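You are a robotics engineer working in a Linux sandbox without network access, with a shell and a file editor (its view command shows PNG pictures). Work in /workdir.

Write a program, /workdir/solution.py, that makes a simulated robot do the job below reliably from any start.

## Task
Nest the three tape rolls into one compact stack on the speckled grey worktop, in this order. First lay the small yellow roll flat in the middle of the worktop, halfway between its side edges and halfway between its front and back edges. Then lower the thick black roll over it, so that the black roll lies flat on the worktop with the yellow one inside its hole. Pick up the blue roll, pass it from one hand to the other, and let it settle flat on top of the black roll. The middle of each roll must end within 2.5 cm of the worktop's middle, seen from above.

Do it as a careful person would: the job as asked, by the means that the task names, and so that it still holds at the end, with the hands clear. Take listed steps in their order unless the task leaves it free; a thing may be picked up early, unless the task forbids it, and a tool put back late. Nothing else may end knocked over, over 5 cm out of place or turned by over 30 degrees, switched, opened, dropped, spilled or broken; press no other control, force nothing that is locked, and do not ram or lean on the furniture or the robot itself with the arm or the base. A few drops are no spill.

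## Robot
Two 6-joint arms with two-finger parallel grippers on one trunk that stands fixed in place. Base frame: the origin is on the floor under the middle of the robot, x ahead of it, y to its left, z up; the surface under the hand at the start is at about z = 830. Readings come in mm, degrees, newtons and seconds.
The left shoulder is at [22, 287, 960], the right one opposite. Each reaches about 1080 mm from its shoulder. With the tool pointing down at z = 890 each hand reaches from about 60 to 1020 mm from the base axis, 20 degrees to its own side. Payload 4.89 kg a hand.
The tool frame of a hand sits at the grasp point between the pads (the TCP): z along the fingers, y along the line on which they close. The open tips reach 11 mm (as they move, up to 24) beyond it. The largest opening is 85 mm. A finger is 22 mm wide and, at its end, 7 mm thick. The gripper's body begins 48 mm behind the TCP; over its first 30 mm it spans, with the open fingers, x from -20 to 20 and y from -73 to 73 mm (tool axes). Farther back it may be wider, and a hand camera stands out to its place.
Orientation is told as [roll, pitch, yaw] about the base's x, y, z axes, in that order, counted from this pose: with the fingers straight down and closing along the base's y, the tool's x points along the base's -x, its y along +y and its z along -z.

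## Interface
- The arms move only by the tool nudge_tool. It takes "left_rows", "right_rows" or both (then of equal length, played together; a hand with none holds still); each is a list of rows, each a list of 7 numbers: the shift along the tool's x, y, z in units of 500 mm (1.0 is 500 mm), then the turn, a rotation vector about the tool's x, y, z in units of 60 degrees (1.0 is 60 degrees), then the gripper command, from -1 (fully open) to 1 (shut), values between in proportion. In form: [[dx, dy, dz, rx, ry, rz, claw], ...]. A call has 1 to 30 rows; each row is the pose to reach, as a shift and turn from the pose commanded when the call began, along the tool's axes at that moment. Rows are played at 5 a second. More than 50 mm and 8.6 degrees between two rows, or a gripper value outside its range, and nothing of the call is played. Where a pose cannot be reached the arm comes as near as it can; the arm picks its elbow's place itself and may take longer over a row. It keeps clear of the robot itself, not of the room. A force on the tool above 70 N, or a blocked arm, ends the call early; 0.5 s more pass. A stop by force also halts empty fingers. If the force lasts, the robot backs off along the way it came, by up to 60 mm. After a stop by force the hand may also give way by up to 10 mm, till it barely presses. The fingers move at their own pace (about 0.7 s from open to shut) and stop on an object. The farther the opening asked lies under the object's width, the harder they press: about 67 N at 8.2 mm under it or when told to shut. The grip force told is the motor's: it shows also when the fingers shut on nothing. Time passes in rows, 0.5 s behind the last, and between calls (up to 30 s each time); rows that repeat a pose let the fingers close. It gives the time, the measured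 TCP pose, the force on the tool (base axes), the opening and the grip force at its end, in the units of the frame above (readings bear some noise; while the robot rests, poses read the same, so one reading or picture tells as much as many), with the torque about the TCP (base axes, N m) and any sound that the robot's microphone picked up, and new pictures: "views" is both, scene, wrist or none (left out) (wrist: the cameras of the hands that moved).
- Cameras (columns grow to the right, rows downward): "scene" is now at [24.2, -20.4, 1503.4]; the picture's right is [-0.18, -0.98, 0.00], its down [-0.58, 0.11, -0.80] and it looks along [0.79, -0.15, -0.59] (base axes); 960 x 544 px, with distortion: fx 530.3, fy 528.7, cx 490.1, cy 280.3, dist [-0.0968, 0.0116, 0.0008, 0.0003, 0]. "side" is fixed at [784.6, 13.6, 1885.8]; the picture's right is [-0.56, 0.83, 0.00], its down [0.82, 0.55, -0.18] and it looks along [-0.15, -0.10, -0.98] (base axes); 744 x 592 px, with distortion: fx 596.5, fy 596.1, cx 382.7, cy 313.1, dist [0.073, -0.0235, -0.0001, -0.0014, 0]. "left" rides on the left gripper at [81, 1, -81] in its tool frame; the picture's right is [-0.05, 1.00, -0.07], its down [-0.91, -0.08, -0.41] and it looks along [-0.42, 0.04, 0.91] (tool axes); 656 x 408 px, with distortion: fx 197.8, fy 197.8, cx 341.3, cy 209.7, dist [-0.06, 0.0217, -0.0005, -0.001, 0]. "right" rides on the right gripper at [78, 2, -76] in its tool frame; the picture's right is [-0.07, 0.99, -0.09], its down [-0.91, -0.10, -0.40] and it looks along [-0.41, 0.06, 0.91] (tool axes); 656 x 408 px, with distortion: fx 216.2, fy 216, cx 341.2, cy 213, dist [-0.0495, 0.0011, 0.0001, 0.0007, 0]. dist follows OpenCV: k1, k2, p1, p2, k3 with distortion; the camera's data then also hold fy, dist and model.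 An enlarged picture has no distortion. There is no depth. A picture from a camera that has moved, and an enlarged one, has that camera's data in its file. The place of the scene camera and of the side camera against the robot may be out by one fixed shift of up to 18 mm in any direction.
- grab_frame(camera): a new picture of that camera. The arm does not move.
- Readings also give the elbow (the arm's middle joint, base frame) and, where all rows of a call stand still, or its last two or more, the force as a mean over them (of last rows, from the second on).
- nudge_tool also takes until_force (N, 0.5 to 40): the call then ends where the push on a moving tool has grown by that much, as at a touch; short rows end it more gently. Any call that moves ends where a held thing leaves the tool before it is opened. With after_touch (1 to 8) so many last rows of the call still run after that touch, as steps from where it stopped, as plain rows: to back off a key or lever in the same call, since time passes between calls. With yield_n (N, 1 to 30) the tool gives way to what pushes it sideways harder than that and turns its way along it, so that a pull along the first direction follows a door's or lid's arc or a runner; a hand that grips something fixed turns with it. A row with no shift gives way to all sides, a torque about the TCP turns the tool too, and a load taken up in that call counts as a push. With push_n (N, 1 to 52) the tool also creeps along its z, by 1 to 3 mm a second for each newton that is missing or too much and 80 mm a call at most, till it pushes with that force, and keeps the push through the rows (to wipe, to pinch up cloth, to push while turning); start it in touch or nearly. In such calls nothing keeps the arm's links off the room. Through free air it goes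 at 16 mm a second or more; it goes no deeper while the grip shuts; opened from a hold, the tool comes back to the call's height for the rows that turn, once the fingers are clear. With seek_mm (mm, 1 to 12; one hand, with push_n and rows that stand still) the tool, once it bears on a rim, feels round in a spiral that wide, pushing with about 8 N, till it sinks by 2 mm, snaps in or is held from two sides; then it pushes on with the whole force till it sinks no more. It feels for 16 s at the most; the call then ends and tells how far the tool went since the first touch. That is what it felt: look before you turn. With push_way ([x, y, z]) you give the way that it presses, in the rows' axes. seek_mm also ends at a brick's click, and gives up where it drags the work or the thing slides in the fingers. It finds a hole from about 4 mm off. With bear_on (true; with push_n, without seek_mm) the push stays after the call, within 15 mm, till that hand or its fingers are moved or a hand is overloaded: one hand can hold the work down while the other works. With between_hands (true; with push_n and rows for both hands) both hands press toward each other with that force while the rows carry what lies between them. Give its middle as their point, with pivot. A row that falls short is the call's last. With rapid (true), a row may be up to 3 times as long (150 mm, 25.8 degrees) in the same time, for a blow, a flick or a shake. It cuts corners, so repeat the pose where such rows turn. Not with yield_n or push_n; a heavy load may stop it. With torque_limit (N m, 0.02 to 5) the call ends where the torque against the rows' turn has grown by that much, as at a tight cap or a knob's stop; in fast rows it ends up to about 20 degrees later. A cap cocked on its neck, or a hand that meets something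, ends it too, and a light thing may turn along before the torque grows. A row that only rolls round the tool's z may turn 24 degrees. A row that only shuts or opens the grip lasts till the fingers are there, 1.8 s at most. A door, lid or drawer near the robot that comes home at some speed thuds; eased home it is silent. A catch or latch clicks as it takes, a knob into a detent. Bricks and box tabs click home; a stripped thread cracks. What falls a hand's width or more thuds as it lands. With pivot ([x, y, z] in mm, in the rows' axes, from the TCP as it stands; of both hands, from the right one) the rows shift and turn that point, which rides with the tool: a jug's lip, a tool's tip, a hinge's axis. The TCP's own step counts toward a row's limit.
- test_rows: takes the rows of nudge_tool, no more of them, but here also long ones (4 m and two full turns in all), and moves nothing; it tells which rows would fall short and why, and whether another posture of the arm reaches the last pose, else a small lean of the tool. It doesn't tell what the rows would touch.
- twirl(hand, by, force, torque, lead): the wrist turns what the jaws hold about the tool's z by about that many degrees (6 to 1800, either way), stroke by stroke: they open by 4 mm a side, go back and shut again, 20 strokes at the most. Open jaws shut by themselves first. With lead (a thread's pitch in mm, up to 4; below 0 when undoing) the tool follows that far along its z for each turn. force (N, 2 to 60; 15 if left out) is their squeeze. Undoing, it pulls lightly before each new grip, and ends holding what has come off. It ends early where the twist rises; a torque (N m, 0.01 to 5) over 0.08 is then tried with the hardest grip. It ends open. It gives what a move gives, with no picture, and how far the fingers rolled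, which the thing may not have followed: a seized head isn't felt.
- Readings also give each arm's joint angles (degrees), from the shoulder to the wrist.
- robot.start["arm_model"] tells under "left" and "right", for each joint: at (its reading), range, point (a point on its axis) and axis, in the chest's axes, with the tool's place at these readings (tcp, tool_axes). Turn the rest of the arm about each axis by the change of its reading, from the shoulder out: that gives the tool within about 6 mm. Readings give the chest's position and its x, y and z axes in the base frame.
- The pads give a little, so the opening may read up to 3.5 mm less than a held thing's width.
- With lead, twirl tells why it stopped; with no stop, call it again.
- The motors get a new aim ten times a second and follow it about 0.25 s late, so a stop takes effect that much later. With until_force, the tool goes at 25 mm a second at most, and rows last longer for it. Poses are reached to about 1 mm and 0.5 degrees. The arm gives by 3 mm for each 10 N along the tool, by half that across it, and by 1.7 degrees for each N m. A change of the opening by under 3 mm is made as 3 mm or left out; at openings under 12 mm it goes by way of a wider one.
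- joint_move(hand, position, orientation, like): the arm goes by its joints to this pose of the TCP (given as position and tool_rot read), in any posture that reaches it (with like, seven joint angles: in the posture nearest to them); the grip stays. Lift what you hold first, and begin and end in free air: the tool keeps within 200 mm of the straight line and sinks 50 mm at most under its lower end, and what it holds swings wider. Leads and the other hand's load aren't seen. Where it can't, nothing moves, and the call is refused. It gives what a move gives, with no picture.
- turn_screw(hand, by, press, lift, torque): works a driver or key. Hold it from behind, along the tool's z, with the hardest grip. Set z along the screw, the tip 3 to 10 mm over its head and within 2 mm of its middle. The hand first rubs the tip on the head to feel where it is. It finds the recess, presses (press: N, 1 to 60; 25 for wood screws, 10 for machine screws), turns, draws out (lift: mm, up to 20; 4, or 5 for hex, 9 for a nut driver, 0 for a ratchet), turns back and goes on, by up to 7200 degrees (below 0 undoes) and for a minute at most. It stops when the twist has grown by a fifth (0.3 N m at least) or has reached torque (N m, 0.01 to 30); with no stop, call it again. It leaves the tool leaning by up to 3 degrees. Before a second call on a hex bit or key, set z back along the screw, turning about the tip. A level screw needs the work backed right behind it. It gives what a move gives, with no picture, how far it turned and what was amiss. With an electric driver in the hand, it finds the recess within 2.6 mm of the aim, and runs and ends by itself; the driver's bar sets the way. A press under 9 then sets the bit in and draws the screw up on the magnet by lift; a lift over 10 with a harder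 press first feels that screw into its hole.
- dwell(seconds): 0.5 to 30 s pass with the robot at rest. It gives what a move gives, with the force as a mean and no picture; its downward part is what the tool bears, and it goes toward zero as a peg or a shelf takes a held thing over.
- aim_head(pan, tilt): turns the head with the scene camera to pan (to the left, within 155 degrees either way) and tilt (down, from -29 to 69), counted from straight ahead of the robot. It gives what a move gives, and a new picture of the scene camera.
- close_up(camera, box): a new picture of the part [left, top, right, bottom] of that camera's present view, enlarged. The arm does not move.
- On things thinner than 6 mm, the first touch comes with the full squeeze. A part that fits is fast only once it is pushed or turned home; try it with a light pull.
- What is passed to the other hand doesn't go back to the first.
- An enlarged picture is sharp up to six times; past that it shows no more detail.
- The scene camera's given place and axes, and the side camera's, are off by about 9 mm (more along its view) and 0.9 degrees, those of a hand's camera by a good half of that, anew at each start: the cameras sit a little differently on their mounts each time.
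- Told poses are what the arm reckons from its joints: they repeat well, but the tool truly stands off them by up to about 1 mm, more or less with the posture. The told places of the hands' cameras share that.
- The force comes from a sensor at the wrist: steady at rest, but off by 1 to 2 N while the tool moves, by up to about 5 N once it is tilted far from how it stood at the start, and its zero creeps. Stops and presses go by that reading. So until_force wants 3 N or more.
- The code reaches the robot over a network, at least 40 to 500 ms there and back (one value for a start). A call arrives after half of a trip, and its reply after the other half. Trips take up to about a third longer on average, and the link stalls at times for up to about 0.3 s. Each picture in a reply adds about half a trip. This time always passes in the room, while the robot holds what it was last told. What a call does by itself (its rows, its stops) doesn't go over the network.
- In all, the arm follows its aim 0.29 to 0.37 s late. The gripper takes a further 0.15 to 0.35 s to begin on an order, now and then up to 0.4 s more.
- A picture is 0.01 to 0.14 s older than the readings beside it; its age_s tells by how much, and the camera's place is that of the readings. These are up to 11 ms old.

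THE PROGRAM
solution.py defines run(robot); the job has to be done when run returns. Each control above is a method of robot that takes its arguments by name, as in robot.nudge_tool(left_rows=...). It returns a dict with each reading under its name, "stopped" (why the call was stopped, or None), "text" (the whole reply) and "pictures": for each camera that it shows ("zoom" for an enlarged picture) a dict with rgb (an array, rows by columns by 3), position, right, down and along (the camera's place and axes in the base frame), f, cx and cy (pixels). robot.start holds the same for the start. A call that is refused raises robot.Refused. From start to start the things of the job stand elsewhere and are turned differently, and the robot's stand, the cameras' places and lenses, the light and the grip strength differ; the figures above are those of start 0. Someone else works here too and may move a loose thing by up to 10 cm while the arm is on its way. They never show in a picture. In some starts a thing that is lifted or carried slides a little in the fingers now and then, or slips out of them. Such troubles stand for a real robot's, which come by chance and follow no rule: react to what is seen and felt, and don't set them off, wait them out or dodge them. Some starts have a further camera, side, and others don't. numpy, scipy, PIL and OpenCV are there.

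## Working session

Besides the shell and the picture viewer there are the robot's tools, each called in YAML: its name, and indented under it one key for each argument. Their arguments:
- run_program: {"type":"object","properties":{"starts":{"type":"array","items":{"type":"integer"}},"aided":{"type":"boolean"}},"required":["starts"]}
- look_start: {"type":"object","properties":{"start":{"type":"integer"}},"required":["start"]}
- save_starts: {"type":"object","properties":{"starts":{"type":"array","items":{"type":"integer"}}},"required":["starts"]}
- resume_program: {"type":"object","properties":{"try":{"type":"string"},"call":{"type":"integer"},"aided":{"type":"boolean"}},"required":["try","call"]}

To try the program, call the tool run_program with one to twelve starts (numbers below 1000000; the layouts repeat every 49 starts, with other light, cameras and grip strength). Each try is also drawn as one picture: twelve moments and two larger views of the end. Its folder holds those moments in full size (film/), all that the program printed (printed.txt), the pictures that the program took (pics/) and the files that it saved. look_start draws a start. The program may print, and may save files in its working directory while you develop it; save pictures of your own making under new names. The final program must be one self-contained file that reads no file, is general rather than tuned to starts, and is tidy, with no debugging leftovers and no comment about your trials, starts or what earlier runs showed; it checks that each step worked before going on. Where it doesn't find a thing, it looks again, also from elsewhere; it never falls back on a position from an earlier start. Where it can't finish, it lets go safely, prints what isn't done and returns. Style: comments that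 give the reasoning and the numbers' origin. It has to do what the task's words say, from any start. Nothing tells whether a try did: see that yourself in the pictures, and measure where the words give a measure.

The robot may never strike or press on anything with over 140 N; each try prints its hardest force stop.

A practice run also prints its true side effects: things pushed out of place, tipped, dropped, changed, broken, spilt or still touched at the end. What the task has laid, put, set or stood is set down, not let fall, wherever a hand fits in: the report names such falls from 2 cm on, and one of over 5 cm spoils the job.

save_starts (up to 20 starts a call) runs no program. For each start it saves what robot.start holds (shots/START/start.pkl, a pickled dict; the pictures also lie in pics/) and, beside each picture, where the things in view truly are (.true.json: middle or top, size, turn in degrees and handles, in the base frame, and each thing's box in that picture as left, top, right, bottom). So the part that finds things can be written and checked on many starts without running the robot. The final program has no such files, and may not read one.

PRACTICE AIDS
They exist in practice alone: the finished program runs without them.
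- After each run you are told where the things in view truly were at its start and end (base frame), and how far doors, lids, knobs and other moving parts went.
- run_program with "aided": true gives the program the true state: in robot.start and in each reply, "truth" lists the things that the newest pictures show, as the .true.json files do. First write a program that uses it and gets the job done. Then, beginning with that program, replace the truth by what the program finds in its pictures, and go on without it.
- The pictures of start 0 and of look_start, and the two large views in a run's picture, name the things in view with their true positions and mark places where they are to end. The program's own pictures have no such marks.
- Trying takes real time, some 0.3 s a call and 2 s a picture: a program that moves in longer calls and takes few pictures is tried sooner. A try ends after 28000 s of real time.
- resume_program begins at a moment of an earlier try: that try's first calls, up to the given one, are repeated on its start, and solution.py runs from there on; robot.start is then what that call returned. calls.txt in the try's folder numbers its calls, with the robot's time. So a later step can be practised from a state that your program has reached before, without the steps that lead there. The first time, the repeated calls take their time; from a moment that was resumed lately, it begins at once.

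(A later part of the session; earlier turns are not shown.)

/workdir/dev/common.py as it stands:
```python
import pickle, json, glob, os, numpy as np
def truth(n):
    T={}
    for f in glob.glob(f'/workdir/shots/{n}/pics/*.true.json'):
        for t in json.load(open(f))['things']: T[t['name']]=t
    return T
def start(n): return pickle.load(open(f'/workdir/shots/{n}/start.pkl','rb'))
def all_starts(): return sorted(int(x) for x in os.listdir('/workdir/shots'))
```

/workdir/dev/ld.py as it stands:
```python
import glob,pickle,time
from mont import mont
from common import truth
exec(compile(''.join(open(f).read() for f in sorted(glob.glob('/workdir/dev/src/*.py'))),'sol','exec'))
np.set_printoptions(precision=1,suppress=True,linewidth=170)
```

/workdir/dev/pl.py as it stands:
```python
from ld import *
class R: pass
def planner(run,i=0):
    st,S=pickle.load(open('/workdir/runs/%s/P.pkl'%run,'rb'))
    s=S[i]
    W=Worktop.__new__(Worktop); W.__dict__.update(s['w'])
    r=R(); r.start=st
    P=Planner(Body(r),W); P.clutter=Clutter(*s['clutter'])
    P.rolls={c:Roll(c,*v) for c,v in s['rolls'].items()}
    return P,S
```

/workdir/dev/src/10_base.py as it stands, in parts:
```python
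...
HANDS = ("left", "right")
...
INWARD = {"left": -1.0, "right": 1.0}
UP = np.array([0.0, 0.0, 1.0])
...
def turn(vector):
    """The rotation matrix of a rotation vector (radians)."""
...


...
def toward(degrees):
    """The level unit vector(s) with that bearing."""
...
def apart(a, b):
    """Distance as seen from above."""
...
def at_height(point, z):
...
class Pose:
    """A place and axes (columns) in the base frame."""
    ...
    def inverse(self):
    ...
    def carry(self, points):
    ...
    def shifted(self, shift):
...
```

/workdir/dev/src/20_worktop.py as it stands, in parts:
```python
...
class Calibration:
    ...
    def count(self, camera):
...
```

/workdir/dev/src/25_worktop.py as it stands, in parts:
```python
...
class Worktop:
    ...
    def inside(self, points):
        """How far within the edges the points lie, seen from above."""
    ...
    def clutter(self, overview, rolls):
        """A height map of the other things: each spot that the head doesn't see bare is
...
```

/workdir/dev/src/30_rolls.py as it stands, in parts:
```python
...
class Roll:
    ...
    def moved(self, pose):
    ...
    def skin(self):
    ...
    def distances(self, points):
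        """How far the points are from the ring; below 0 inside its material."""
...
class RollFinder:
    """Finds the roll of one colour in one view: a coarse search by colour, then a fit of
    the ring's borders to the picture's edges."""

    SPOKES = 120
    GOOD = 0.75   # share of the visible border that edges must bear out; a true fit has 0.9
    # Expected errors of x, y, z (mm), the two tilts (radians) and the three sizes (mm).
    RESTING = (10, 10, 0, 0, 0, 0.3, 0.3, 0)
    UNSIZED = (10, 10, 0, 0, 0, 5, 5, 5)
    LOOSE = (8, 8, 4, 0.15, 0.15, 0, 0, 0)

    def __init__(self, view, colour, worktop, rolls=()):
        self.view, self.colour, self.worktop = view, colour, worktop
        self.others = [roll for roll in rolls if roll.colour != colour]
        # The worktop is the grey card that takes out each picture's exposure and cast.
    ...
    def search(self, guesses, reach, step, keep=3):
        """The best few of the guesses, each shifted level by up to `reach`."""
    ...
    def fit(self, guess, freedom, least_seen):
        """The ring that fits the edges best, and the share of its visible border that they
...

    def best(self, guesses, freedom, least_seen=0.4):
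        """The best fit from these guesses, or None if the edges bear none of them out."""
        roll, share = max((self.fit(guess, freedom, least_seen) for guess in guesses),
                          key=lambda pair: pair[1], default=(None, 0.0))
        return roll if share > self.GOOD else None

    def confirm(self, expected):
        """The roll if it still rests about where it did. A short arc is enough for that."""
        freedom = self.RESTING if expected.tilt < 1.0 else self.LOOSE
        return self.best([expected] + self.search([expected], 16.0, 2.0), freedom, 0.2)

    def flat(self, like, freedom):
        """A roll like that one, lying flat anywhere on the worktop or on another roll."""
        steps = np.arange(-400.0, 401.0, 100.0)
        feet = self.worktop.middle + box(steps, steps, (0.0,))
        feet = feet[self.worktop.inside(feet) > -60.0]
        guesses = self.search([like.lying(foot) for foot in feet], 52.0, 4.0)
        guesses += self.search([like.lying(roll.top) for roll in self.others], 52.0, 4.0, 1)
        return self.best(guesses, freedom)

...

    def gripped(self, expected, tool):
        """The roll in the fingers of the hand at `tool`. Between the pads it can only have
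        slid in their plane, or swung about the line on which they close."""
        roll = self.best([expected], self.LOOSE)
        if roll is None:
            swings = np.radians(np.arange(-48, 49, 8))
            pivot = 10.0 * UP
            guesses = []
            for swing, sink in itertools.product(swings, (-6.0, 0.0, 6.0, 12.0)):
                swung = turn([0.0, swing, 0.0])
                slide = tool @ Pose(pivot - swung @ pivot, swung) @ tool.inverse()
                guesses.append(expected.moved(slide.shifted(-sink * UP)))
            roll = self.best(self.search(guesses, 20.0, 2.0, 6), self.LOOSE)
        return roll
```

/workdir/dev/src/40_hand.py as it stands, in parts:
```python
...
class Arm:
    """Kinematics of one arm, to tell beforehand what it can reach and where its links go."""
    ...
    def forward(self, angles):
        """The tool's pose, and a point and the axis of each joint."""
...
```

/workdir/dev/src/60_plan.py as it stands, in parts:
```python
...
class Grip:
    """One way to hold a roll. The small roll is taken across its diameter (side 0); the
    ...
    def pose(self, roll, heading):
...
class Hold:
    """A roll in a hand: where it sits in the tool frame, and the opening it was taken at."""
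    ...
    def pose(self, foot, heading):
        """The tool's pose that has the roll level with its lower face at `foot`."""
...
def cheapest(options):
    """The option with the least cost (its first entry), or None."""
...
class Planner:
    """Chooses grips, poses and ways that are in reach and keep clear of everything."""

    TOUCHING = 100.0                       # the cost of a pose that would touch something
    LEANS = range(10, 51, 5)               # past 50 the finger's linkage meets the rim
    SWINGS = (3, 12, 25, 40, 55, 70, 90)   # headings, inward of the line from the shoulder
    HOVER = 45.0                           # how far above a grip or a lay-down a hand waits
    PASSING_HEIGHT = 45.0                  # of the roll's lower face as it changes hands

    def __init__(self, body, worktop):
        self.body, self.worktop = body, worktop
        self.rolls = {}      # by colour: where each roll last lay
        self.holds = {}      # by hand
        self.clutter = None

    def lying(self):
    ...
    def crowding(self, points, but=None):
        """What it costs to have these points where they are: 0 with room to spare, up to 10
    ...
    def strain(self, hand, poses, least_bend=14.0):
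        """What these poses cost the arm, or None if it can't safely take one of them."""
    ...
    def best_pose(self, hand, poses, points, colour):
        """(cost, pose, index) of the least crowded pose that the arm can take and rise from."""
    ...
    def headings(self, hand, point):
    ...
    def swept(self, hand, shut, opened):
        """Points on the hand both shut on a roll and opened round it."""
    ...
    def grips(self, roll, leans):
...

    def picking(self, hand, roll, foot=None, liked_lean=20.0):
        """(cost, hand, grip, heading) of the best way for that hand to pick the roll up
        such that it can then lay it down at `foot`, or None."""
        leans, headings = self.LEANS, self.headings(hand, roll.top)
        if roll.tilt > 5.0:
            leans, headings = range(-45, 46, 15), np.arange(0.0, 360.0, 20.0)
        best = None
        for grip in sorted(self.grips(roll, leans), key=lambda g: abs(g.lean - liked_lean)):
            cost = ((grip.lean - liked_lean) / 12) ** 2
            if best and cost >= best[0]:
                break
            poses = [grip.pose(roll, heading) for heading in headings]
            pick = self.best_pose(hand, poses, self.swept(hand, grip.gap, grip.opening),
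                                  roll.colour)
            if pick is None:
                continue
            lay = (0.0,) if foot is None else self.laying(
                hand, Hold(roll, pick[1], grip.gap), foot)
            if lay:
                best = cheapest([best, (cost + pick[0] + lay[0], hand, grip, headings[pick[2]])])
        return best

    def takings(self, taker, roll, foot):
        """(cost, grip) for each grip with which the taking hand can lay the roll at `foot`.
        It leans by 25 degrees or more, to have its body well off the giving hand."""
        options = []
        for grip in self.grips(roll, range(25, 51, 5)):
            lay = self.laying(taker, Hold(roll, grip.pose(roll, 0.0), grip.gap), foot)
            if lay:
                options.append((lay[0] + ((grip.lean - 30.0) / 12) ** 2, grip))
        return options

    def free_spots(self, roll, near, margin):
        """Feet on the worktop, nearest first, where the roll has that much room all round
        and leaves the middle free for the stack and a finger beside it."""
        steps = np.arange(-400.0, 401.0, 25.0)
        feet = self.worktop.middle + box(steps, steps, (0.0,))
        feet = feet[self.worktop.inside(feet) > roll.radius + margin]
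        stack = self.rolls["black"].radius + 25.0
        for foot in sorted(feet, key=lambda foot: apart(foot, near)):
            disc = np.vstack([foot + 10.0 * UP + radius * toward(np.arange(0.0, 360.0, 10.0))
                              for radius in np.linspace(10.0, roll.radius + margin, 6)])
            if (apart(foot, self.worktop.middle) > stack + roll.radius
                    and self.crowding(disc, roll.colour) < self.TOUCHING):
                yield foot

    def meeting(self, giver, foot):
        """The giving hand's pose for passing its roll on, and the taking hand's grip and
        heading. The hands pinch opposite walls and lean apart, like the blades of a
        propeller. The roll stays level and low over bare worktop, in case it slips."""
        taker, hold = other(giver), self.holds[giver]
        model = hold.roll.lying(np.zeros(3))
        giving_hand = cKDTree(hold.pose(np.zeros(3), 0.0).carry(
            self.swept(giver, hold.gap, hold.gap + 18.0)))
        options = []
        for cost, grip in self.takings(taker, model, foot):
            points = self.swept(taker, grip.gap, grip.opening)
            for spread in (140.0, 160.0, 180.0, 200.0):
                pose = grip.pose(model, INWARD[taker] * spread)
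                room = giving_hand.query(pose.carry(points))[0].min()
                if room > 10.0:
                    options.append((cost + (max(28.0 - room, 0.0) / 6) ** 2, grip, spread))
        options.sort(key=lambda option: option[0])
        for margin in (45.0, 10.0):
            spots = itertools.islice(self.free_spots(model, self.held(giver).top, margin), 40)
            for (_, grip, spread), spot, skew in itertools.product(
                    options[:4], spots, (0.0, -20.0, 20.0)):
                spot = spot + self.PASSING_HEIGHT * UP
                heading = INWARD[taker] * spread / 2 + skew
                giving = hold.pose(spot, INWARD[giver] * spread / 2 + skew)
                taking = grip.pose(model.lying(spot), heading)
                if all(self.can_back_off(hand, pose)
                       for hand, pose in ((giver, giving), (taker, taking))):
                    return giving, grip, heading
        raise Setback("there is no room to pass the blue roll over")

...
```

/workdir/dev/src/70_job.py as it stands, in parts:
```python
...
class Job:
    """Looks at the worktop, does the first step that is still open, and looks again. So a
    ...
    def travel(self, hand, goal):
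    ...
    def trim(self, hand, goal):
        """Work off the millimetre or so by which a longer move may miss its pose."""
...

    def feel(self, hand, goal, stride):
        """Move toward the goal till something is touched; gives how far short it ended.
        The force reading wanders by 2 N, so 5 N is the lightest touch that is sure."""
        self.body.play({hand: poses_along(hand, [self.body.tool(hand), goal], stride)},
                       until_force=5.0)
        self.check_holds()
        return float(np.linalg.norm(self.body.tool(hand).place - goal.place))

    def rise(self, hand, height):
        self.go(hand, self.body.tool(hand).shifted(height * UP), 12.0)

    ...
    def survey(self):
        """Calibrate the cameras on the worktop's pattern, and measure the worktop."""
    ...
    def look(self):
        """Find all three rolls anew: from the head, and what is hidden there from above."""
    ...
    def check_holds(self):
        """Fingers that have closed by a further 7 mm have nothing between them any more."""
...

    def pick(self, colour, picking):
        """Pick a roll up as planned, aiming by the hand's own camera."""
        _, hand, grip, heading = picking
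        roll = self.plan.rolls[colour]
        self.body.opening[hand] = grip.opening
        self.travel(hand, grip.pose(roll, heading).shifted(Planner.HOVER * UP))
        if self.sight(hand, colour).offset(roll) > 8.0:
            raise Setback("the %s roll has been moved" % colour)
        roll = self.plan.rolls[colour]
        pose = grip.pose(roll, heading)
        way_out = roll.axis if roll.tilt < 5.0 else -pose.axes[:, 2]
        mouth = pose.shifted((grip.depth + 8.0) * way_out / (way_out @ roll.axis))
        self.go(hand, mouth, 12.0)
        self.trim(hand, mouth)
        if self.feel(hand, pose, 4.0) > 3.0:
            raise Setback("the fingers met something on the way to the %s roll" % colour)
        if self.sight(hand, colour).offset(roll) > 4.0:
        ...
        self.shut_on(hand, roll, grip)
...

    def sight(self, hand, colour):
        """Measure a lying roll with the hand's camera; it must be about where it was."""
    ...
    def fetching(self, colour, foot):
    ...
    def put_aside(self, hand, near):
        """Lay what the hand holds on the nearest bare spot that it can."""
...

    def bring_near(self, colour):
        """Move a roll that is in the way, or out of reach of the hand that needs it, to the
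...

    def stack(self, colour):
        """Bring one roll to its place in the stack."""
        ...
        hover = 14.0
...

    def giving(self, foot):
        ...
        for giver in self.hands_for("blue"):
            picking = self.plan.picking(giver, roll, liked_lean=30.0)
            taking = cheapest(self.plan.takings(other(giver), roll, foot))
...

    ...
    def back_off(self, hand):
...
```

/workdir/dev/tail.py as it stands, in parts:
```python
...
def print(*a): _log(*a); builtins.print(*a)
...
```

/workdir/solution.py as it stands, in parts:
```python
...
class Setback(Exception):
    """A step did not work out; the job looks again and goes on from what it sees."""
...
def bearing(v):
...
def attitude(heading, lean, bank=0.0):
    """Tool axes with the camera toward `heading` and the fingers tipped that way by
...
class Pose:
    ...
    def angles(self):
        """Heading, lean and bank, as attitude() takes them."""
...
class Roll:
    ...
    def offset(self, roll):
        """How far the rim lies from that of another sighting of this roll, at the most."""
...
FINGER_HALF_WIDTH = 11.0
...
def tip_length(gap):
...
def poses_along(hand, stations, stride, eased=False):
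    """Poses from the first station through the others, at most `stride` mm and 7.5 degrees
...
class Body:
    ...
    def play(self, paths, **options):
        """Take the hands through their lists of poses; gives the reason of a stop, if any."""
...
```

View /tmp/m.png

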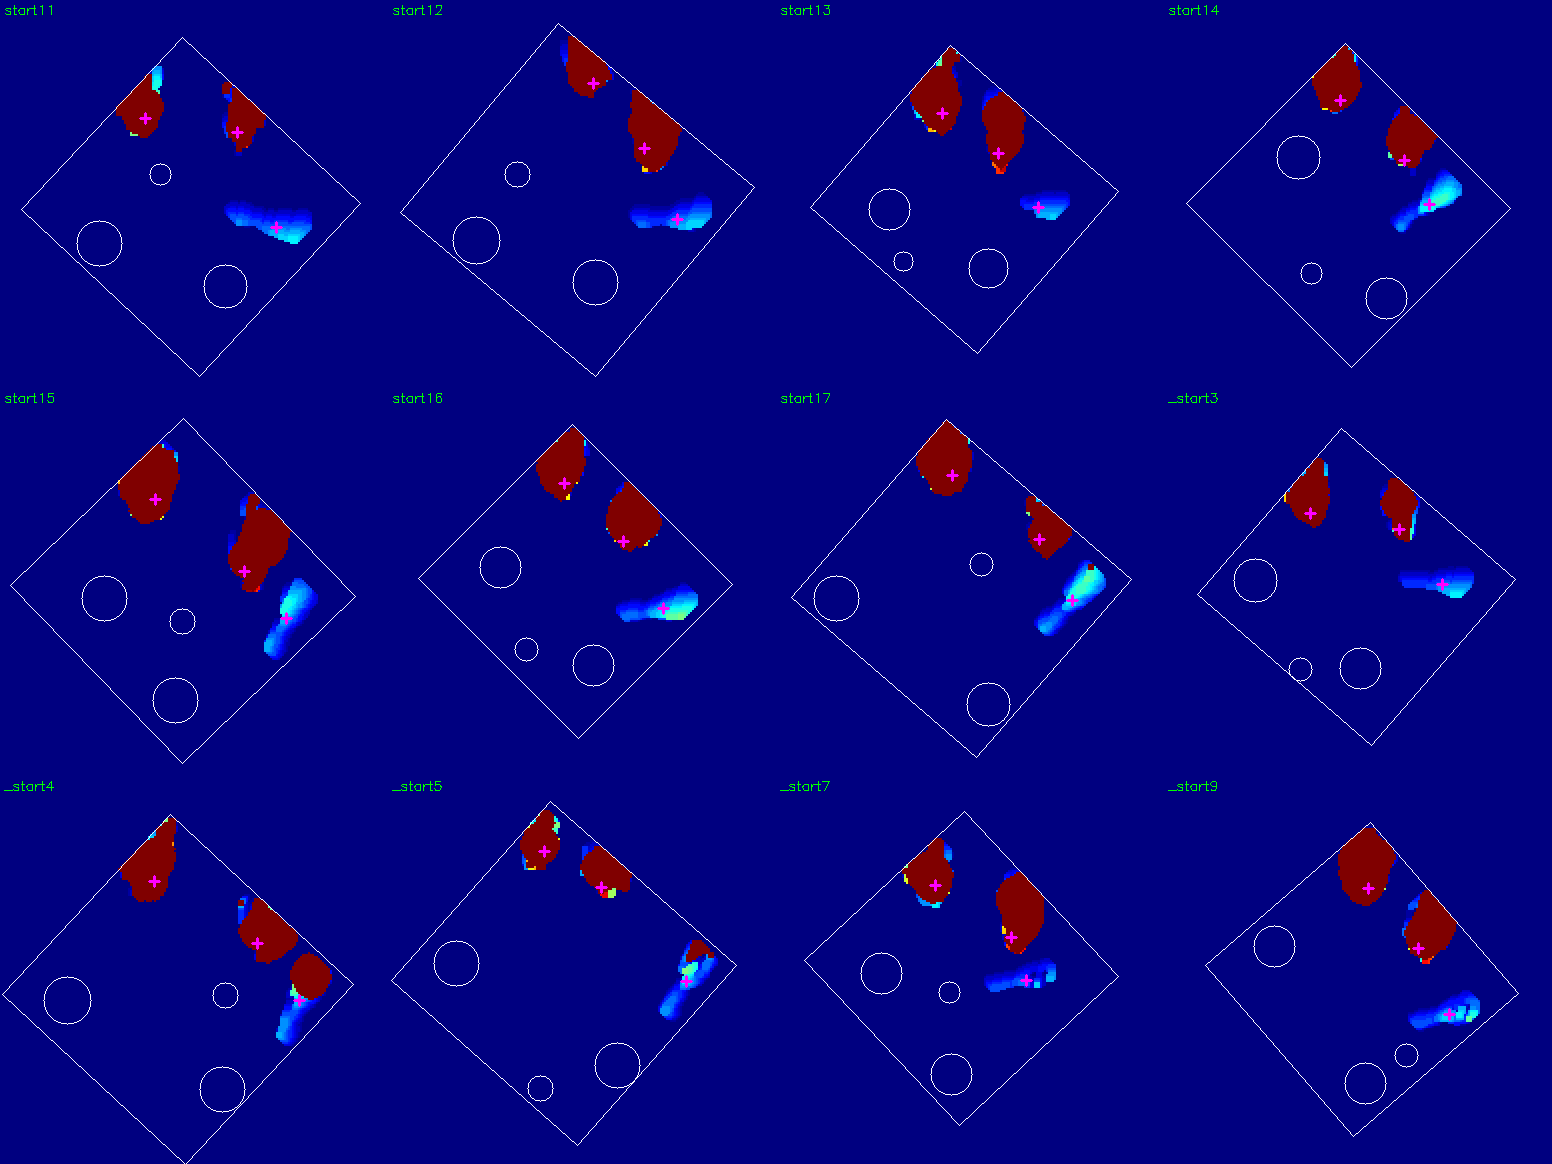

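```bash
cd /workdir/dev; cat > t14.py <<'E'
from pl import *
for run in ('009_start9','009_start3','009_start12'):
    P,S=planner(run,0)
    for k,t in S[-1]['T'].items():
        c=np.array(t.get('centre',t.get('top')),float)
        if 'tape' not in k: print(k,c-P.worktop.z*UP,t.get('size'),'inside %.0f'%P.worktop.inside(c))
model=P.rolls['blue'].lying(np.zeros(3))
for run in ('009_start9','009_start12'):
  P,S=planner(run,0);model=P.rolls['blue'].lying(np.zeros(3))
  for gl in (30,35,40,45):
    giver='left';taker='right'
    g=[g for g in P.grips(model,[gl])][0]; hold=Hold(model,g.pose(model,0),g.gap-1.5)
    tree=cKDTree(hold.pose(np.zeros(3),0.0).carry(P.swept(giver,hold.gap,hold.gap+18)))
    print(gl,[(t.lean,[int(tree.query(t.pose(model,INWARD[taker]*sp).carry(P.swept(taker,t.gap,t.opening)))[0].min()) for sp in (140,160,180,200,220)]) for t in P.grips(model,range(30,51,5)) if t.side==g.side])
E
python3 t14.py
```

```text
hobby chest worktop [ 846.  -131.     0.6] [561.0, 531.0] inside 272
purple filament spool [ 562.  -454.    49.6] [133.0, 133.0, 42.0] inside -142
green filament spool [ 425.  -628.    49.6] [133.0, 133.0, 42.0] inside -359
paint brush [ 756.  -349.     7.6] [196.0, 46.0, 15.0] inside 74
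lid [ 284.  -713.   117.6] [55.0, 54.0, 14.0] inside -522
silica bead jar [ 284.  -713.    74.6] [64.0, 64.0, 93.0] inside -522
mug [ 922.  -272.    44.6] [109.0, 73.0, 89.0] inside 115
top hobby chest drawer [ 804.   -84.  -118.4] None inside 212
measuring jug [1072.  -146.    64.6] [173.0, 120.0, 129.0] inside 112
second hobby chest drawer [ 804.   -84.  -247.4] None inside 212
blue filament spool [ 578.  -560.  -207.4] [133.0, 133.0, 42.0] inside -199
third hobby chest drawer [ 804.   -84.  -376.4] None inside 212
hobby chest worktop [839.   -2.   -0.1] [569.0, 538.0] inside 272
purple filament spool [ 579.  -366.    49.9] [134.0, 134.0, 42.0] inside -159
green filament spool [ 455.  -560.    49.9] [134.0, 134.0, 42.0] inside -387
lid [ 369.  -673.   118.9] [55.0, 55.0, 14.0] inside -528
silica bead jar [ 369.  -673.    75.9] [65.0, 65.0, 94.0] inside -528
white desiccant cup [ 269.  -777.    62.9] [72.0, 70.0, 68.0] inside -672
paint brush [ 844.  -214.     7.9] [202.0, 47.0, 15.0] inside 129
mug [ 982.  -108.    44.9] [108.0, 73.0, 89.0] inside 94
measuring jug [1023.   115.    69.9] [163.0, 113.0, 139.0] inside 79
top hobby chest drawer [ 791.    39.  -120.1] None inside 214
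second hobby chest drawer [ 791.    39.  -251.1] None inside 214
third hobby chest drawer [ 791.    39.  -381.1] None inside 214
hobby chest worktop [926.  -23.    0.9] [633.0, 599.0] inside 307
green filament spool [ 540.  -650.    55.9] [150.0, 150.0, 47.0] inside -409
silica bead jar [ 398.  -767.    84.9] [73.0, 73.0, 105.0] inside -590
purple filament spool [ 702.  -467.    55.9] [150.0, 150.0, 47.0] inside -164
lid [ 398.  -767.   132.9] [62.0, 61.0, 16.0] inside -590
paint brush [ 874.  -274.     8.9] [229.0, 53.0, 17.0] inside 94
mug [1053.  -192.    51.9] [125.0, 84.0, 103.0] inside 101
top hobby chest drawer [ 872.    23.  -134.1] None inside 239
measuring jug [1216.   -63.    79.9] [173.0, 120.0, 158.0] inside 60
second hobby chest drawer [ 872.    23.  -279.1] None inside 239
blue filament spool [ 679.  -452.  -233.1] [150.0, 150.0, 47.0] inside -168
30 [(30, [1, 4, 5, 5, 1]), (35, [5, 6, 7, 7, 5]), (40, [3, 7, 8, 9, 9]), (45, [7, 9, 11, 11, 11]), (50, [8, 10, 12, 13, 10])]
35 [(30, [5, 6, 6, 7, 3]), (35, [7, 8, 9, 9, 9]), (40, [8, 10, 11, 11, 10]), (45, [9, 11, 12, 13, 10]), (50, [8, 12, 14, 14, 10])]
40 [(30, [8, 8, 8, 8, 6]), (35, [9, 10, 11, 11, 10]), (40, [10, 12, 13, 12, 10]), (45, [9, 13, 14, 14, 9]), (50, [7, 13, 15, 14, 9])]
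45 [(30, [10, 10, 10, 10, 8]), (35, [10, 12, 13, 12, 10]), (40, [9, 13, 14, 14, 9]), (45, [8, 14, 15, 14, 8]), (50, [6, 13, 17, 13, 8])]
30 [(30, [4, 6, 7, 7, 4]), (35, [5, 8, 10, 9, 8]), (40, [7, 8, 10, 11, 10]), (45, [8, 10, 11, 12, 13]), (50, [8, 11, 12, 14, 14])]
35 [(30, [6, 8, 10, 9, 5]), (35, [8, 10, 11, 11, 9]), (40, [9, 10, 11, 12, 12]), (45, [10, 12, 13, 14, 13]), (50, [10, 12, 14, 15, 13])]
40 [(30, [9, 11, 11, 10, 8]), (35, [11, 13, 13, 12, 11]), (40, [11, 12, 13, 13, 12]), (45, [12, 14, 15, 15, 13]), (50, [10, 14, 16, 16, 11])]
45 [(30, [12, 13, 12, 11, 9]), (35, [13, 14, 13, 12, 11]), (40, [12, 14, 15, 14, 12]), (45, [11, 15, 16, 16, 11]), (50, [8, 16, 17, 16, 9])]
```

```bash
cd /workdir/dev; cat > ed.py <<'E'
class F:
    def __init__(s,p): s.p='/workdir/dev/src/'+p; s.s=open(s.p).read()
    def rep(s,a,b):
        assert s.s.count(a)==1,(s.s.count(a),a); s.s=s.s.replace(a,b)
    def between(s,a,b,new):
        i=s.s.index(a); j=s.s.index(b,i) if b else len(s.s); s.s=s.s[:i]+new+s.s[j:]
    def __enter__(s): return s
    def __exit__(s,t,*a):
        if t is None: open(s.p,'w').write(s.s)
E
python3 - <<'E'
from ed import F
with F('30_rolls.py') as f:
    f.rep('''    GOOD = 0.75   # share of the visible border that edges must bear out; a true fit has 0.9
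''','''    # Shares of the visible border that edges bear out. Chance gives up to 0.4; a true fit
    # falls short of 1 only where the tape meets something of like tone, such as a shadow.
    GOOD, SURE = 0.62, 0.85
''')
    f.between('    def best(self, guesses','    def flat(self','''    def best(self, guesses, freedom, least_seen=0.4):
        """The first sure fit from these guesses, else the best one if it is good, else None."""
        best, best_share = None, self.GOOD
        for guess in guesses:
            roll, share = self.fit(guess, freedom, least_seen)
            if share > best_share:
                best, best_share = roll, share
            if share > self.SURE:
                break
        return best

    def confirm(self, expected):
        """The roll if it still rests about where it did. A short arc is enough for that."""
        freedom = self.RESTING if expected.tilt < 1.0 else self.LOOSE
        return self.best([expected] + self.search([expected], 16.0, 2.0), freedom, 0.25)

''')
    f.between('    def gripped(self',None,'''    def gripped(self, expected, tool):
        """The roll in the fingers of the hand at `tool`. Between the pads it can only have
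        slid in their plane, or swung about the line on which they close."""
        def slid(swing, sink):
            swung, pads = turn([0.0, np.radians(swing), 0.0]), 10.0 * UP
            slide = tool @ Pose(pads - swung @ pads, swung) @ tool.inverse()
            return expected.moved(slide.shifted(-sink * UP))

        def guesses():
            yield expected
            slides = itertools.product(range(-48, 49, 8), (-6.0, 0.0, 6.0, 12.0))
            yield from self.search(itertools.starmap(slid, slides), 20.0, 2.0, 6)

        return self.best(guesses(), self.LOOSE)


''')
with F('60_plan.py') as f:
    f.rep('''    def picking(self, hand, roll, foot=None, liked_lean=20.0):''','''    def laying_cost(self, hand, roll, grip, foot):
        """What it will cost to lay the roll at `foot` with that grip, or None. A roll may
        swing by some degrees in the fingers, so a grip that then still does is worth more."""
        def laying(swing):
            tool = grip.pose(roll, 0.0) @ Pose(np.zeros(3), turn([0.0, np.radians(swing), 0.0]))
            return self.laying(hand, Hold(roll, tool, grip.gap), foot)

        lay = laying(0.0)
        return lay and lay[0] + 2.0 * sum(laying(swing) is None for swing in (-9.0, 9.0))

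    def picking(self, hand, roll, foot=None, liked_lean=25.0):''')
    f.rep('''            if pick is None:
                continue
            lay = (0.0,) if foot is None else self.laying(
                hand, Hold(roll, pick[1], grip.gap), foot)
            if lay:
                best = cheapest([best, (cost + pick[0] + lay[0], hand, grip, headings[pick[2]])])
''','''            lay = pick and (0.0 if foot is None else self.laying_cost(hand, roll, grip, foot))
            if lay is not None:
                best = cheapest([best, (cost + pick[0] + lay, hand, grip, headings[pick[2]])])
''')
    f.between('''        """(cost, grip) for each grip with which the taking hand''','    def free_spots','''        """(cost, grip) for each grip with which the taking hand can lay the roll at `foot`."""
        options = []
        for grip in self.grips(roll, range(30, 51, 5)):
            lay = self.laying_cost(taker, roll, grip, foot)
            if lay is not None:
                options.append((lay + ((grip.lean - self.PASSING_LEAN) / 12) ** 2, grip))
        return options

''')
    f.rep('''    PASSING_HEIGHT = 45.0 ''','''    PASSING_LEAN = 40.0                    # keeps the linkages of two hands 13 mm apart
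    PASSING_HEIGHT = 45.0 ''')
    f.rep('(max(28.0 - room, 0.0) / 6) ** 2','(max(16.0 - room, 0.0) / 4) ** 2')
with F('70_job.py') as f:
    f.rep('liked_lean=30.0','liked_lean=Planner.PASSING_LEAN')
E
cat > t15.py <<'E'
from pl import *
import sys
rng=np.random.default_rng(int(sys.argv[2]) if len(sys.argv)>2 else 0)
def valid(P,T,roll):
    if P.worktop.inside(roll.top)<roll.radius*0.7: return False
    for o in P.rolls.values():
        if o.colour!=roll.colour and apart(o.top,roll.top)<o.radius+roll.radius+3: return False
    for k,t in T.items():
        if k in('mug','measuring jug','paint brush'):
            c=np.array(t['centre'],float); a=toward(float(t['turn'] if 'turn' in t else t['yaw'])); s=t['size']
            for u in np.linspace(-1,1,9)*(s[0]-s[1])/2:
                if apart(c+u*a,roll.top)<s[1]/2+roll.radius+3: return False
    return True
if __name__=='__main__':
  for run in sorted(glob.glob('../runs/'+sys.argv[1])):
    run=run.split('/')[-1]
    P,S=planner(run,0); T=S[-1]['T']; mid=P.worktop.middle
    res=[]
    for colour in ('yellow','black'):
        r0=P.rolls[colour]; n=0
        for a in range(0,360,45):
            r=r0.moved(Pose(toward(a+rng.uniform(0,45))*rng.uniform(50,100),np.eye(3)))
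            if not valid(P,T,r): continue
            P.rolls[colour]=r; n+=1
            hands=sorted(HANDS,key=lambda h:apart(r.top,P.body.arms[h].shoulder))
            if not any(P.picking(h,r,None) for h in hands):
                res.append((colour,r.top.round(),round(apart(r.top,P.body.arms[hands[0]].shoulder)),[round(x) for x in P.clutter.distances(r.skin())]))
        res.append(n)
        P.rolls[colour]=r0.lying(mid)
    print(run,res,flush=True)
E
python3 -c "
from pl import *
print(planner('009_start9')[1][-1]['T']['mug'])"; time python3 t15.py '009*'
```

```text
{'name': 'mug', 'centre': [922.0, -272.0, 870.0], 'size': [109.0, 73.0, 89.0], 'yaw': 67.0, 'tilt': 0, 'foot_top_z': [826.0, 915.0], 'handles': [[942.0, -226.0, 878.0]]}
009_start11 [7, 6]
009_start12 [8, 4]
009_start13 [3, 8]
009_start14 [7, 8]
009_start15 [8, 8]
009_start16 [5, 7]
009_start17 [8, 4]
009_start3 [3, 5]
009_start4 [7, 6]
009_start5 [5, 6]
009_start7 [8, 8]
009_start9 [3, 4]
real	0m10.685s
user	0m10.422s
sys	0m0.444s
```

```bash
cd /workdir/dev; cat > t16.py <<'E'
from pl import *
for run in ('009_start12','009_start13'):
  P,S=planner(run,1); B=P.body; hand='left'; arm=B.arms[hand]
  for h in HANDS:
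    a=np.array(B.readings[h+'_joint angles'])[B.arms[h].joints]; print('fk err',B.arms[h].forward(a)[0].place-B.tool(h).place)
  r0=P.rolls['black']
  for depth in (23,14):
    for lean in (50,55,60):
      for bend in (14,8):
        best=(0,)
        for side in (1,-1):
          g=Grip(r0,side,lean,depth)
          for sw in (3,12,25,40):
            for d in range(1130,1040,-3):
                r=r0.lying(at_height(arm.shoulder+d*toward(-10.),P.worktop.z))
                p=g.pose(r,-10-sw)
                if P.strain(hand,[p,p.shifted((depth+12)*UP)],bend) is not None:
                    best=max(best,(d,side,sw,round(float(r.distances(p.carry(B.skin(hand,g.opening))).min()),1))); break
        print(run,depth,lean,bend,best)
print(np.linalg.norm(np.diff(arm.points,axis=0),axis=1),arm.points,arm.axes)
E
python3 t16.py
```

```text
fk err [0.  0.4 0.6]
fk err [-0.3  0.2  0.4]
009_start12 23 50 14 (1076, 1, 12, 3.6)
009_start12 23 50 8 (1079, 1, 12, 3.6)
009_start12 23 55 14 (0,)
009_start12 23 55 8 (0,)
009_start12 23 60 14 (0,)
009_start12 23 60 8 (0,)
009_start12 14 50 14 (1085, 1, 12, 4.4)
009_start12 14 50 8 (1091, 1, 12, 4.4)
009_start12 14 55 14 (0,)
009_start12 14 55 8 (0,)
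009_start12 14 60 14 (0,)
009_start12 14 60 8 (0,)
fk err [-0.5 -0.4  0.3]
fk err [ 0.1 -0.2 -0.2]
009_start13 23 50 14 (1082, 1, 12, 2.7)
009_start13 23 50 8 (1088, 1, 12, 2.7)
009_start13 23 55 14 (0,)
009_start13 23 55 8 (0,)
009_start13 23 60 14 (0,)
009_start13 23 60 8 (0,)
009_start13 14 50 14 (1094, 1, 12, 3.4)
009_start13 14 50 8 (1097, 1, 12, 3.4)
009_start13 14 55 14 (0,)
009_start13 14 55 8 (0,)
009_start13 14 60 14 (0,)
009_start13 14 60 8 (0,)
[138.  444.8 392.  127.  141.4] [[  60.   419.9  959.9]
 [  65.9  282.   959.9]
 [ 142.4  416.4 1376.9]
 [ 534.   433.  1372.6]
 [ 539.4  306.1 1372.6]
 [ 639.3  310.3 1272.6]] [[ 0.  0. -1.]
 [-0.  1.  0.]
 [-0.  1.  0.]
 [ 0. -1.  0.]
 [ 1.  0. -0.]
 [ 0.  0.  1.]]
```

```bash
cd /workdir/dev; cat > t17.py <<'E'
from pl import *
from common import all_starts,start
D={}
for n in all_starts():
    st=start(n); A={h:Arm(st,h) for h in HANDS}
    T=truth(n)
    if n==19: print(A['left'].shoulder,apart(np.array([1089.,103]),A['left'].shoulder))
    if n==10: print(A['left'].shoulder,apart(np.array([1041.,140]),A['left'].shoulder))
    for k in ('insulating tape','duct tape','masking tape'):
        if k in T: D.setdefault(k,[]).append((round(min(apart(np.array(T[k]['centre'],float),A[h].shoulder) for h in HANDS)),n))
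    k='hobby chest worktop'
    if k in T: D.setdefault(k,[]).append((*sorted(round(apart(np.array(T[k]['top'],float),A[h].shoulder)) for h in HANDS),n))
    D.setdefault('sh',[]).append(tuple(A['left'].shoulder.round().astype(int).tolist())[::-1])
for k in D: print(k,sorted(D[k])[-10:])
print(sorted(D['sh'])[:8])
E
python3 t17.py
```

```text
[ 60.  420.  960.2] 1020.1769454364277
[ 60.1 419.9 960.1] 1076.5968697706678
insulating tape [(854, 4), (869, 7), (890, 33), (894, 31), (937, 17), (949, 32), (969, 26), (974, 12), (986, 2), (989, 11)]
duct tape [(947, 21), (947, 29), (953, 18), (964, 8), (999, 26), (1000, 35), (1013, 14), (1018, 19), (1020, 10), (1021, 32)]
masking tape [(706, 3), (713, 23), (714, 19), (714, 29), (742, 31), (746, 12), (752, 0), (752, 49), (789, 13), (815, 2)]
hobby chest worktop [(916, 1023, 35), (924, 951, 5), (946, 976, 28), (949, 966, 8), (953, 973, 12), (954, 971, 2), (967, 998, 1), (968, 998, 50), (971, 972, 13), (975, 977, 31)]
sh [(960, 420, 60), (960, 420, 60), (960, 420, 60), (960, 420, 60), (960, 420, 60), (960, 420, 60), (960, 420, 60), (960, 420, 60), (960, 420, 60), (960, 420, 60)]
[(960, 420, 60), (960, 420, 60), (960, 420, 60), (960, 420, 60), (960, 420, 60), (960, 420, 60), (960, 420, 60), (960, 420, 60)]
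```

```bash
cd /workdir/dev; python3 - <<'E'
from ed import F
with F('60_plan.py') as f:
    f.rep('''    def takings(self, taker, roll, foot):''','''    def draggings(self, hand, roll):
        """(cost, hand, pose, shift) for each way to draw a roll nearer with the tips of the
        shut fingers. Hooked behind its near wall they reach 20 mm farther than a grip;
        bearing on top of that wall, where they rely on friction, another 25."""
        points, corner = self.body.skin(hand, 0.0), [-FINGER_HALF_WIDTH, 0.0, tip_length(0.0)]
        attitudes = [attitude(heading, lean) for lean in (40.0, 45.0, 50.0)
                     for heading in self.headings(hand, roll.top)]
        for swerve in (0.0, -25.0, 25.0, -50.0, 50.0):
            way = toward(bearing(self.body.arms[hand].shoulder - roll.top) + swerve)
            shift = 75.0 * way
            if self.worktop.inside(roll.top + shift) < roll.radius:
                continue
            hooked = roll.top + max(roll.hole - 18.0, 0.0) * way - 11.0 * UP
            on_top = roll.top + (roll.hole + roll.radius) / 2 * way
            for doubt, spot in ((0.0, hooked), (15.0, on_top)):
                poses = [Pose(spot - axes @ corner, axes) for axes in attitudes]
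                best = self.best_pose(hand, poses, points, roll.colour)
                if best:
                    moving = np.vstack([roll.skin() + 3.0 * UP, best[1].carry(points)])
                    cost = max(self.crowding(moving + part * shift, roll.colour)
                               for part in (0.25, 0.5, 0.75, 1.0))
                    if cost < self.TOUCHING:
                        yield cost + best[0] + doubt + abs(swerve) / 25, hand, best[1], shift

    def takings(self, taker, roll, foot):''')
with F('70_job.py') as f:
    f.between('    def feel(self','    def rise(self','''    def feel(self, hand, goal, stride, force=5.0):
        """Move toward the goal till something is touched; gives how far short it ended.
        The force reading wanders by 2 N, so 5 N is the lightest touch that is sure."""
        self.body.play({hand: poses_along(hand, [self.body.tool(hand), goal], stride)},
                       until_force=force)
        self.check_holds()
        return float(np.linalg.norm(self.body.tool(hand).place - goal.place))

''')
    f.between('    def pick(self','''        pose = grip.pose(roll, heading)
        way_out''','''    def approach(self, hand, colour, pose, opening):
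        """Go to above the pose that was planned for a roll, and see that it is still there."""
        planned = self.plan.rolls[colour]
        self.body.opening[hand] = opening
        self.travel(hand, pose.shifted(Planner.HOVER * UP))
        roll = self.sight(hand, colour)
        if roll.offset(planned) > 8.0:
            raise Setback("the %s roll has been moved" % colour)
        return roll

    def pick(self, colour, picking):
        """Pick a roll up as planned, aiming by the hand's own camera."""
        _, hand, grip, heading = picking
        pose = grip.pose(self.plan.rolls[colour], heading)
        roll = self.approach(hand, colour, pose, grip.opening)
''')
    f.between('    def bring_near(self','    def stack(self','''    def drag(self, colour):
        """Draw a roll that no grip gets at toward the robot."""
        planned = self.plan.rolls[colour]
        dragging = cheapest(way for hand in HANDS for way in self.plan.draggings(hand, planned))
        if dragging is None:
            raise Setback("no hand can get at the %s roll" % colour)
        _, hand, pose, shift = dragging
        pose = pose.shifted(self.approach(hand, colour, pose, 0.0).top - planned.top)
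        self.trim(hand, pose.shifted(20.0 * UP))
        self.feel(hand, pose.shifted(-4.0 * UP), 1.5)
        # A roll weighs under 5 N, so 15 N means that it has run into something.
        self.feel(hand, self.body.tool(hand).shifted(shift), 4.0, 15.0)
        self.back_off(hand)

    def bring_near(self, colour):
        """Move a roll that is in the way, or out of reach of the hand that needs it, to the
        robot's side of the worktop, where both hands get at it."""
        picking = self.fetching(colour, None)
        if picking is None:
            return self.drag(colour)
        self.pick(colour, picking)
        self.put_aside(picking[1], self.worktop.middle - 200.0 * toward(0.0))

''')
E
cat > build.sh <<'E'
#!/bin/bash
cd /workdir/dev
if [ "$1" = dev ]; then cat src/*.py tail.py $2 > ../solution.py; else cat src/*.py > ../solution.py; fi
python3 -c "import ast;ast.parse(open('/workdir/solution.py').read())"
E
cat > t18.py <<'E'
from pl import *
P,S=planner('009_start14',1); arm=P.body.arms['left']
r0=P.rolls['black']; P.clutter=None
for d in (1070,1080,1090,1100,1110,1120,1130):
    r=r0.lying(at_height(arm.shoulder+d*toward(-21.),P.worktop.z)); P.rolls['black']=r
    t=time.time(); b=cheapest(P.draggings('left',r))
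    print(d,bool(P.picking('left',r)),b and (round(b[0],1),b[1].place-r.top,b[1].angles(),b[3], r.distances(b[1].carry(P.body.skin('left',0))).min()),time.time()-t)
P,S=planner('009_start14',0); r0=P.rolls['yellow']; P.clutter=None; P.rolls['black']=P.rolls['black'].lying(r0.top)
for d in (1040,1050,1060,1070,1080,1090):
    r=r0.lying(at_height(arm.shoulder+d*toward(-21.),P.worktop.z)); P.rolls['yellow']=r
    t=time.time(); b=cheapest(P.draggings('left',r))
    print(d,bool(P.picking('left',r)),b and (round(b[0],1),b[1].place-r.top,b[1].angles(),b[3], r.distances(b[1].carry(P.body.skin('left',0))).min()),time.time()-t)
E
python3 t18.py
```

```text
Traceback (most recent call last):
  File "/workdir/dev/t18.py", line 7, in <module>
    print(d,bool(P.picking('left',r)),b and (round(b[0],1),b[1].place-r.top,b[1].angles(),b[3], r.distances(b[1].carry(P.body.skin('left',0))).min()),time.time()-t)
                                                           ^^^^^^^^^^
AttributeError: 'str' object has no attribute 'place'. Did you mean: 'replace'?
```

```bash
cd /workdir/dev; sed -i 's/b\[1\]/b[2]/g; s/,time.time()-t)/,round(time.time()-t,1))/; s/0))).min())/0))).min().round(1))/' t18.py; python3 t18.py | sed 's/np.float64//g; s/array//g'
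cat > x_drag.py <<'E'
def _extra(spy):
    todo=[('yellow',0),('black',15),('black',0),('yellow',15),('blue',0)]
    dr=Planner.draggings
    def advance(self):
        if self.plan is None: self.survey()
        self.look()
        print({c:r.top.round().tolist() for c,r in self.plan.rolls.items()})
        if not todo: self.open_steps=[]; return
        c,m=todo.pop(0); print('drag',c,m)
        Planner.draggings=lambda s,h,r:[w for w in dr(s,h,r) if (abs(w[2].carry([-11,0,tip_length(0)])[2]-r.top[2])<1)==bool(m) and w[2].angles()[1]>(44 if c!='black' else 39)]
        self.drag(c)
    Job.advance=advance
E
./build.sh dev x_drag.py
```

```text
1070 True ((0.1), ([-28.4,  11.5,  13.1]), ([-24.,  50.,  -0.]), ([-70. ,  26.9,   0. ]), (2.8)) 1.1
1080 True ((0.4), ([-28.4,  11.5,  13.1]), ([-24.,  50.,  -0.]), ([-70. ,  26.9,   0. ]), (2.8)) 1.0
1090 False ((1.3), ([-28.4,  11.5,  13.1]), ([-24.,  50.,  -0.]), ([-70. ,  26.9,   0. ]), (2.8)) 1.1
1100 False ((15.2), ([-54. ,  21.4,  24.1]), ([-24.,  50.,   0.]), ([-70. ,  26.9,   0. ]), (-0.0)) 1.2
1110 False ((15.7), ([-54. ,  21.4,  24.1]), ([-24.,  50.,  -0.]), ([-70. ,  26.9,   0. ]), (-0.0)) 1.1
1120 False ((16.9), ([-54. ,  21.4,  24.1]), ([-24.,  50.,  -0.]), ([-70. ,  26.9,   0. ]), (-0.0)) 1.1
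1130 False None 1.1
1040 True ((0.0), ([-8.6,  3.9, 14. ]), ([-24.,  45.,   0.]), ([-70. ,  26.9,   0. ]), (3.5)) 0.5
1050 True ((0.3), ([-8.6,  3.9, 14. ]), ([-24.,  45.,   0.]), ([-70. ,  26.9,   0. ]), (3.5)) 0.6
1060 True ((1.1), ([-8.6,  3.9, 14. ]), ([-24.,  45.,   0.]), ([-70. ,  26.9,   0. ]), (3.5)) 0.6
1070 True ((15.2), ([-30.5,  12.2,  25. ]), ([-24.,  45.,   0.]), ([-70. ,  26.9,   0. ]), (0.0)) 0.8
1080 False ((15.8), ([-30.5,  12.2,  25. ]), ([-24.,  45.,   0.]), ([-70. ,  26.9,   0. ]), (0.0)) 0.9
1090 False ((17.5), ([-30.5,  12.2,  25. ]), ([-24.,  45.,   0.]), ([-70. ,  26.9,   0. ]), (0.0)) 0.9
```

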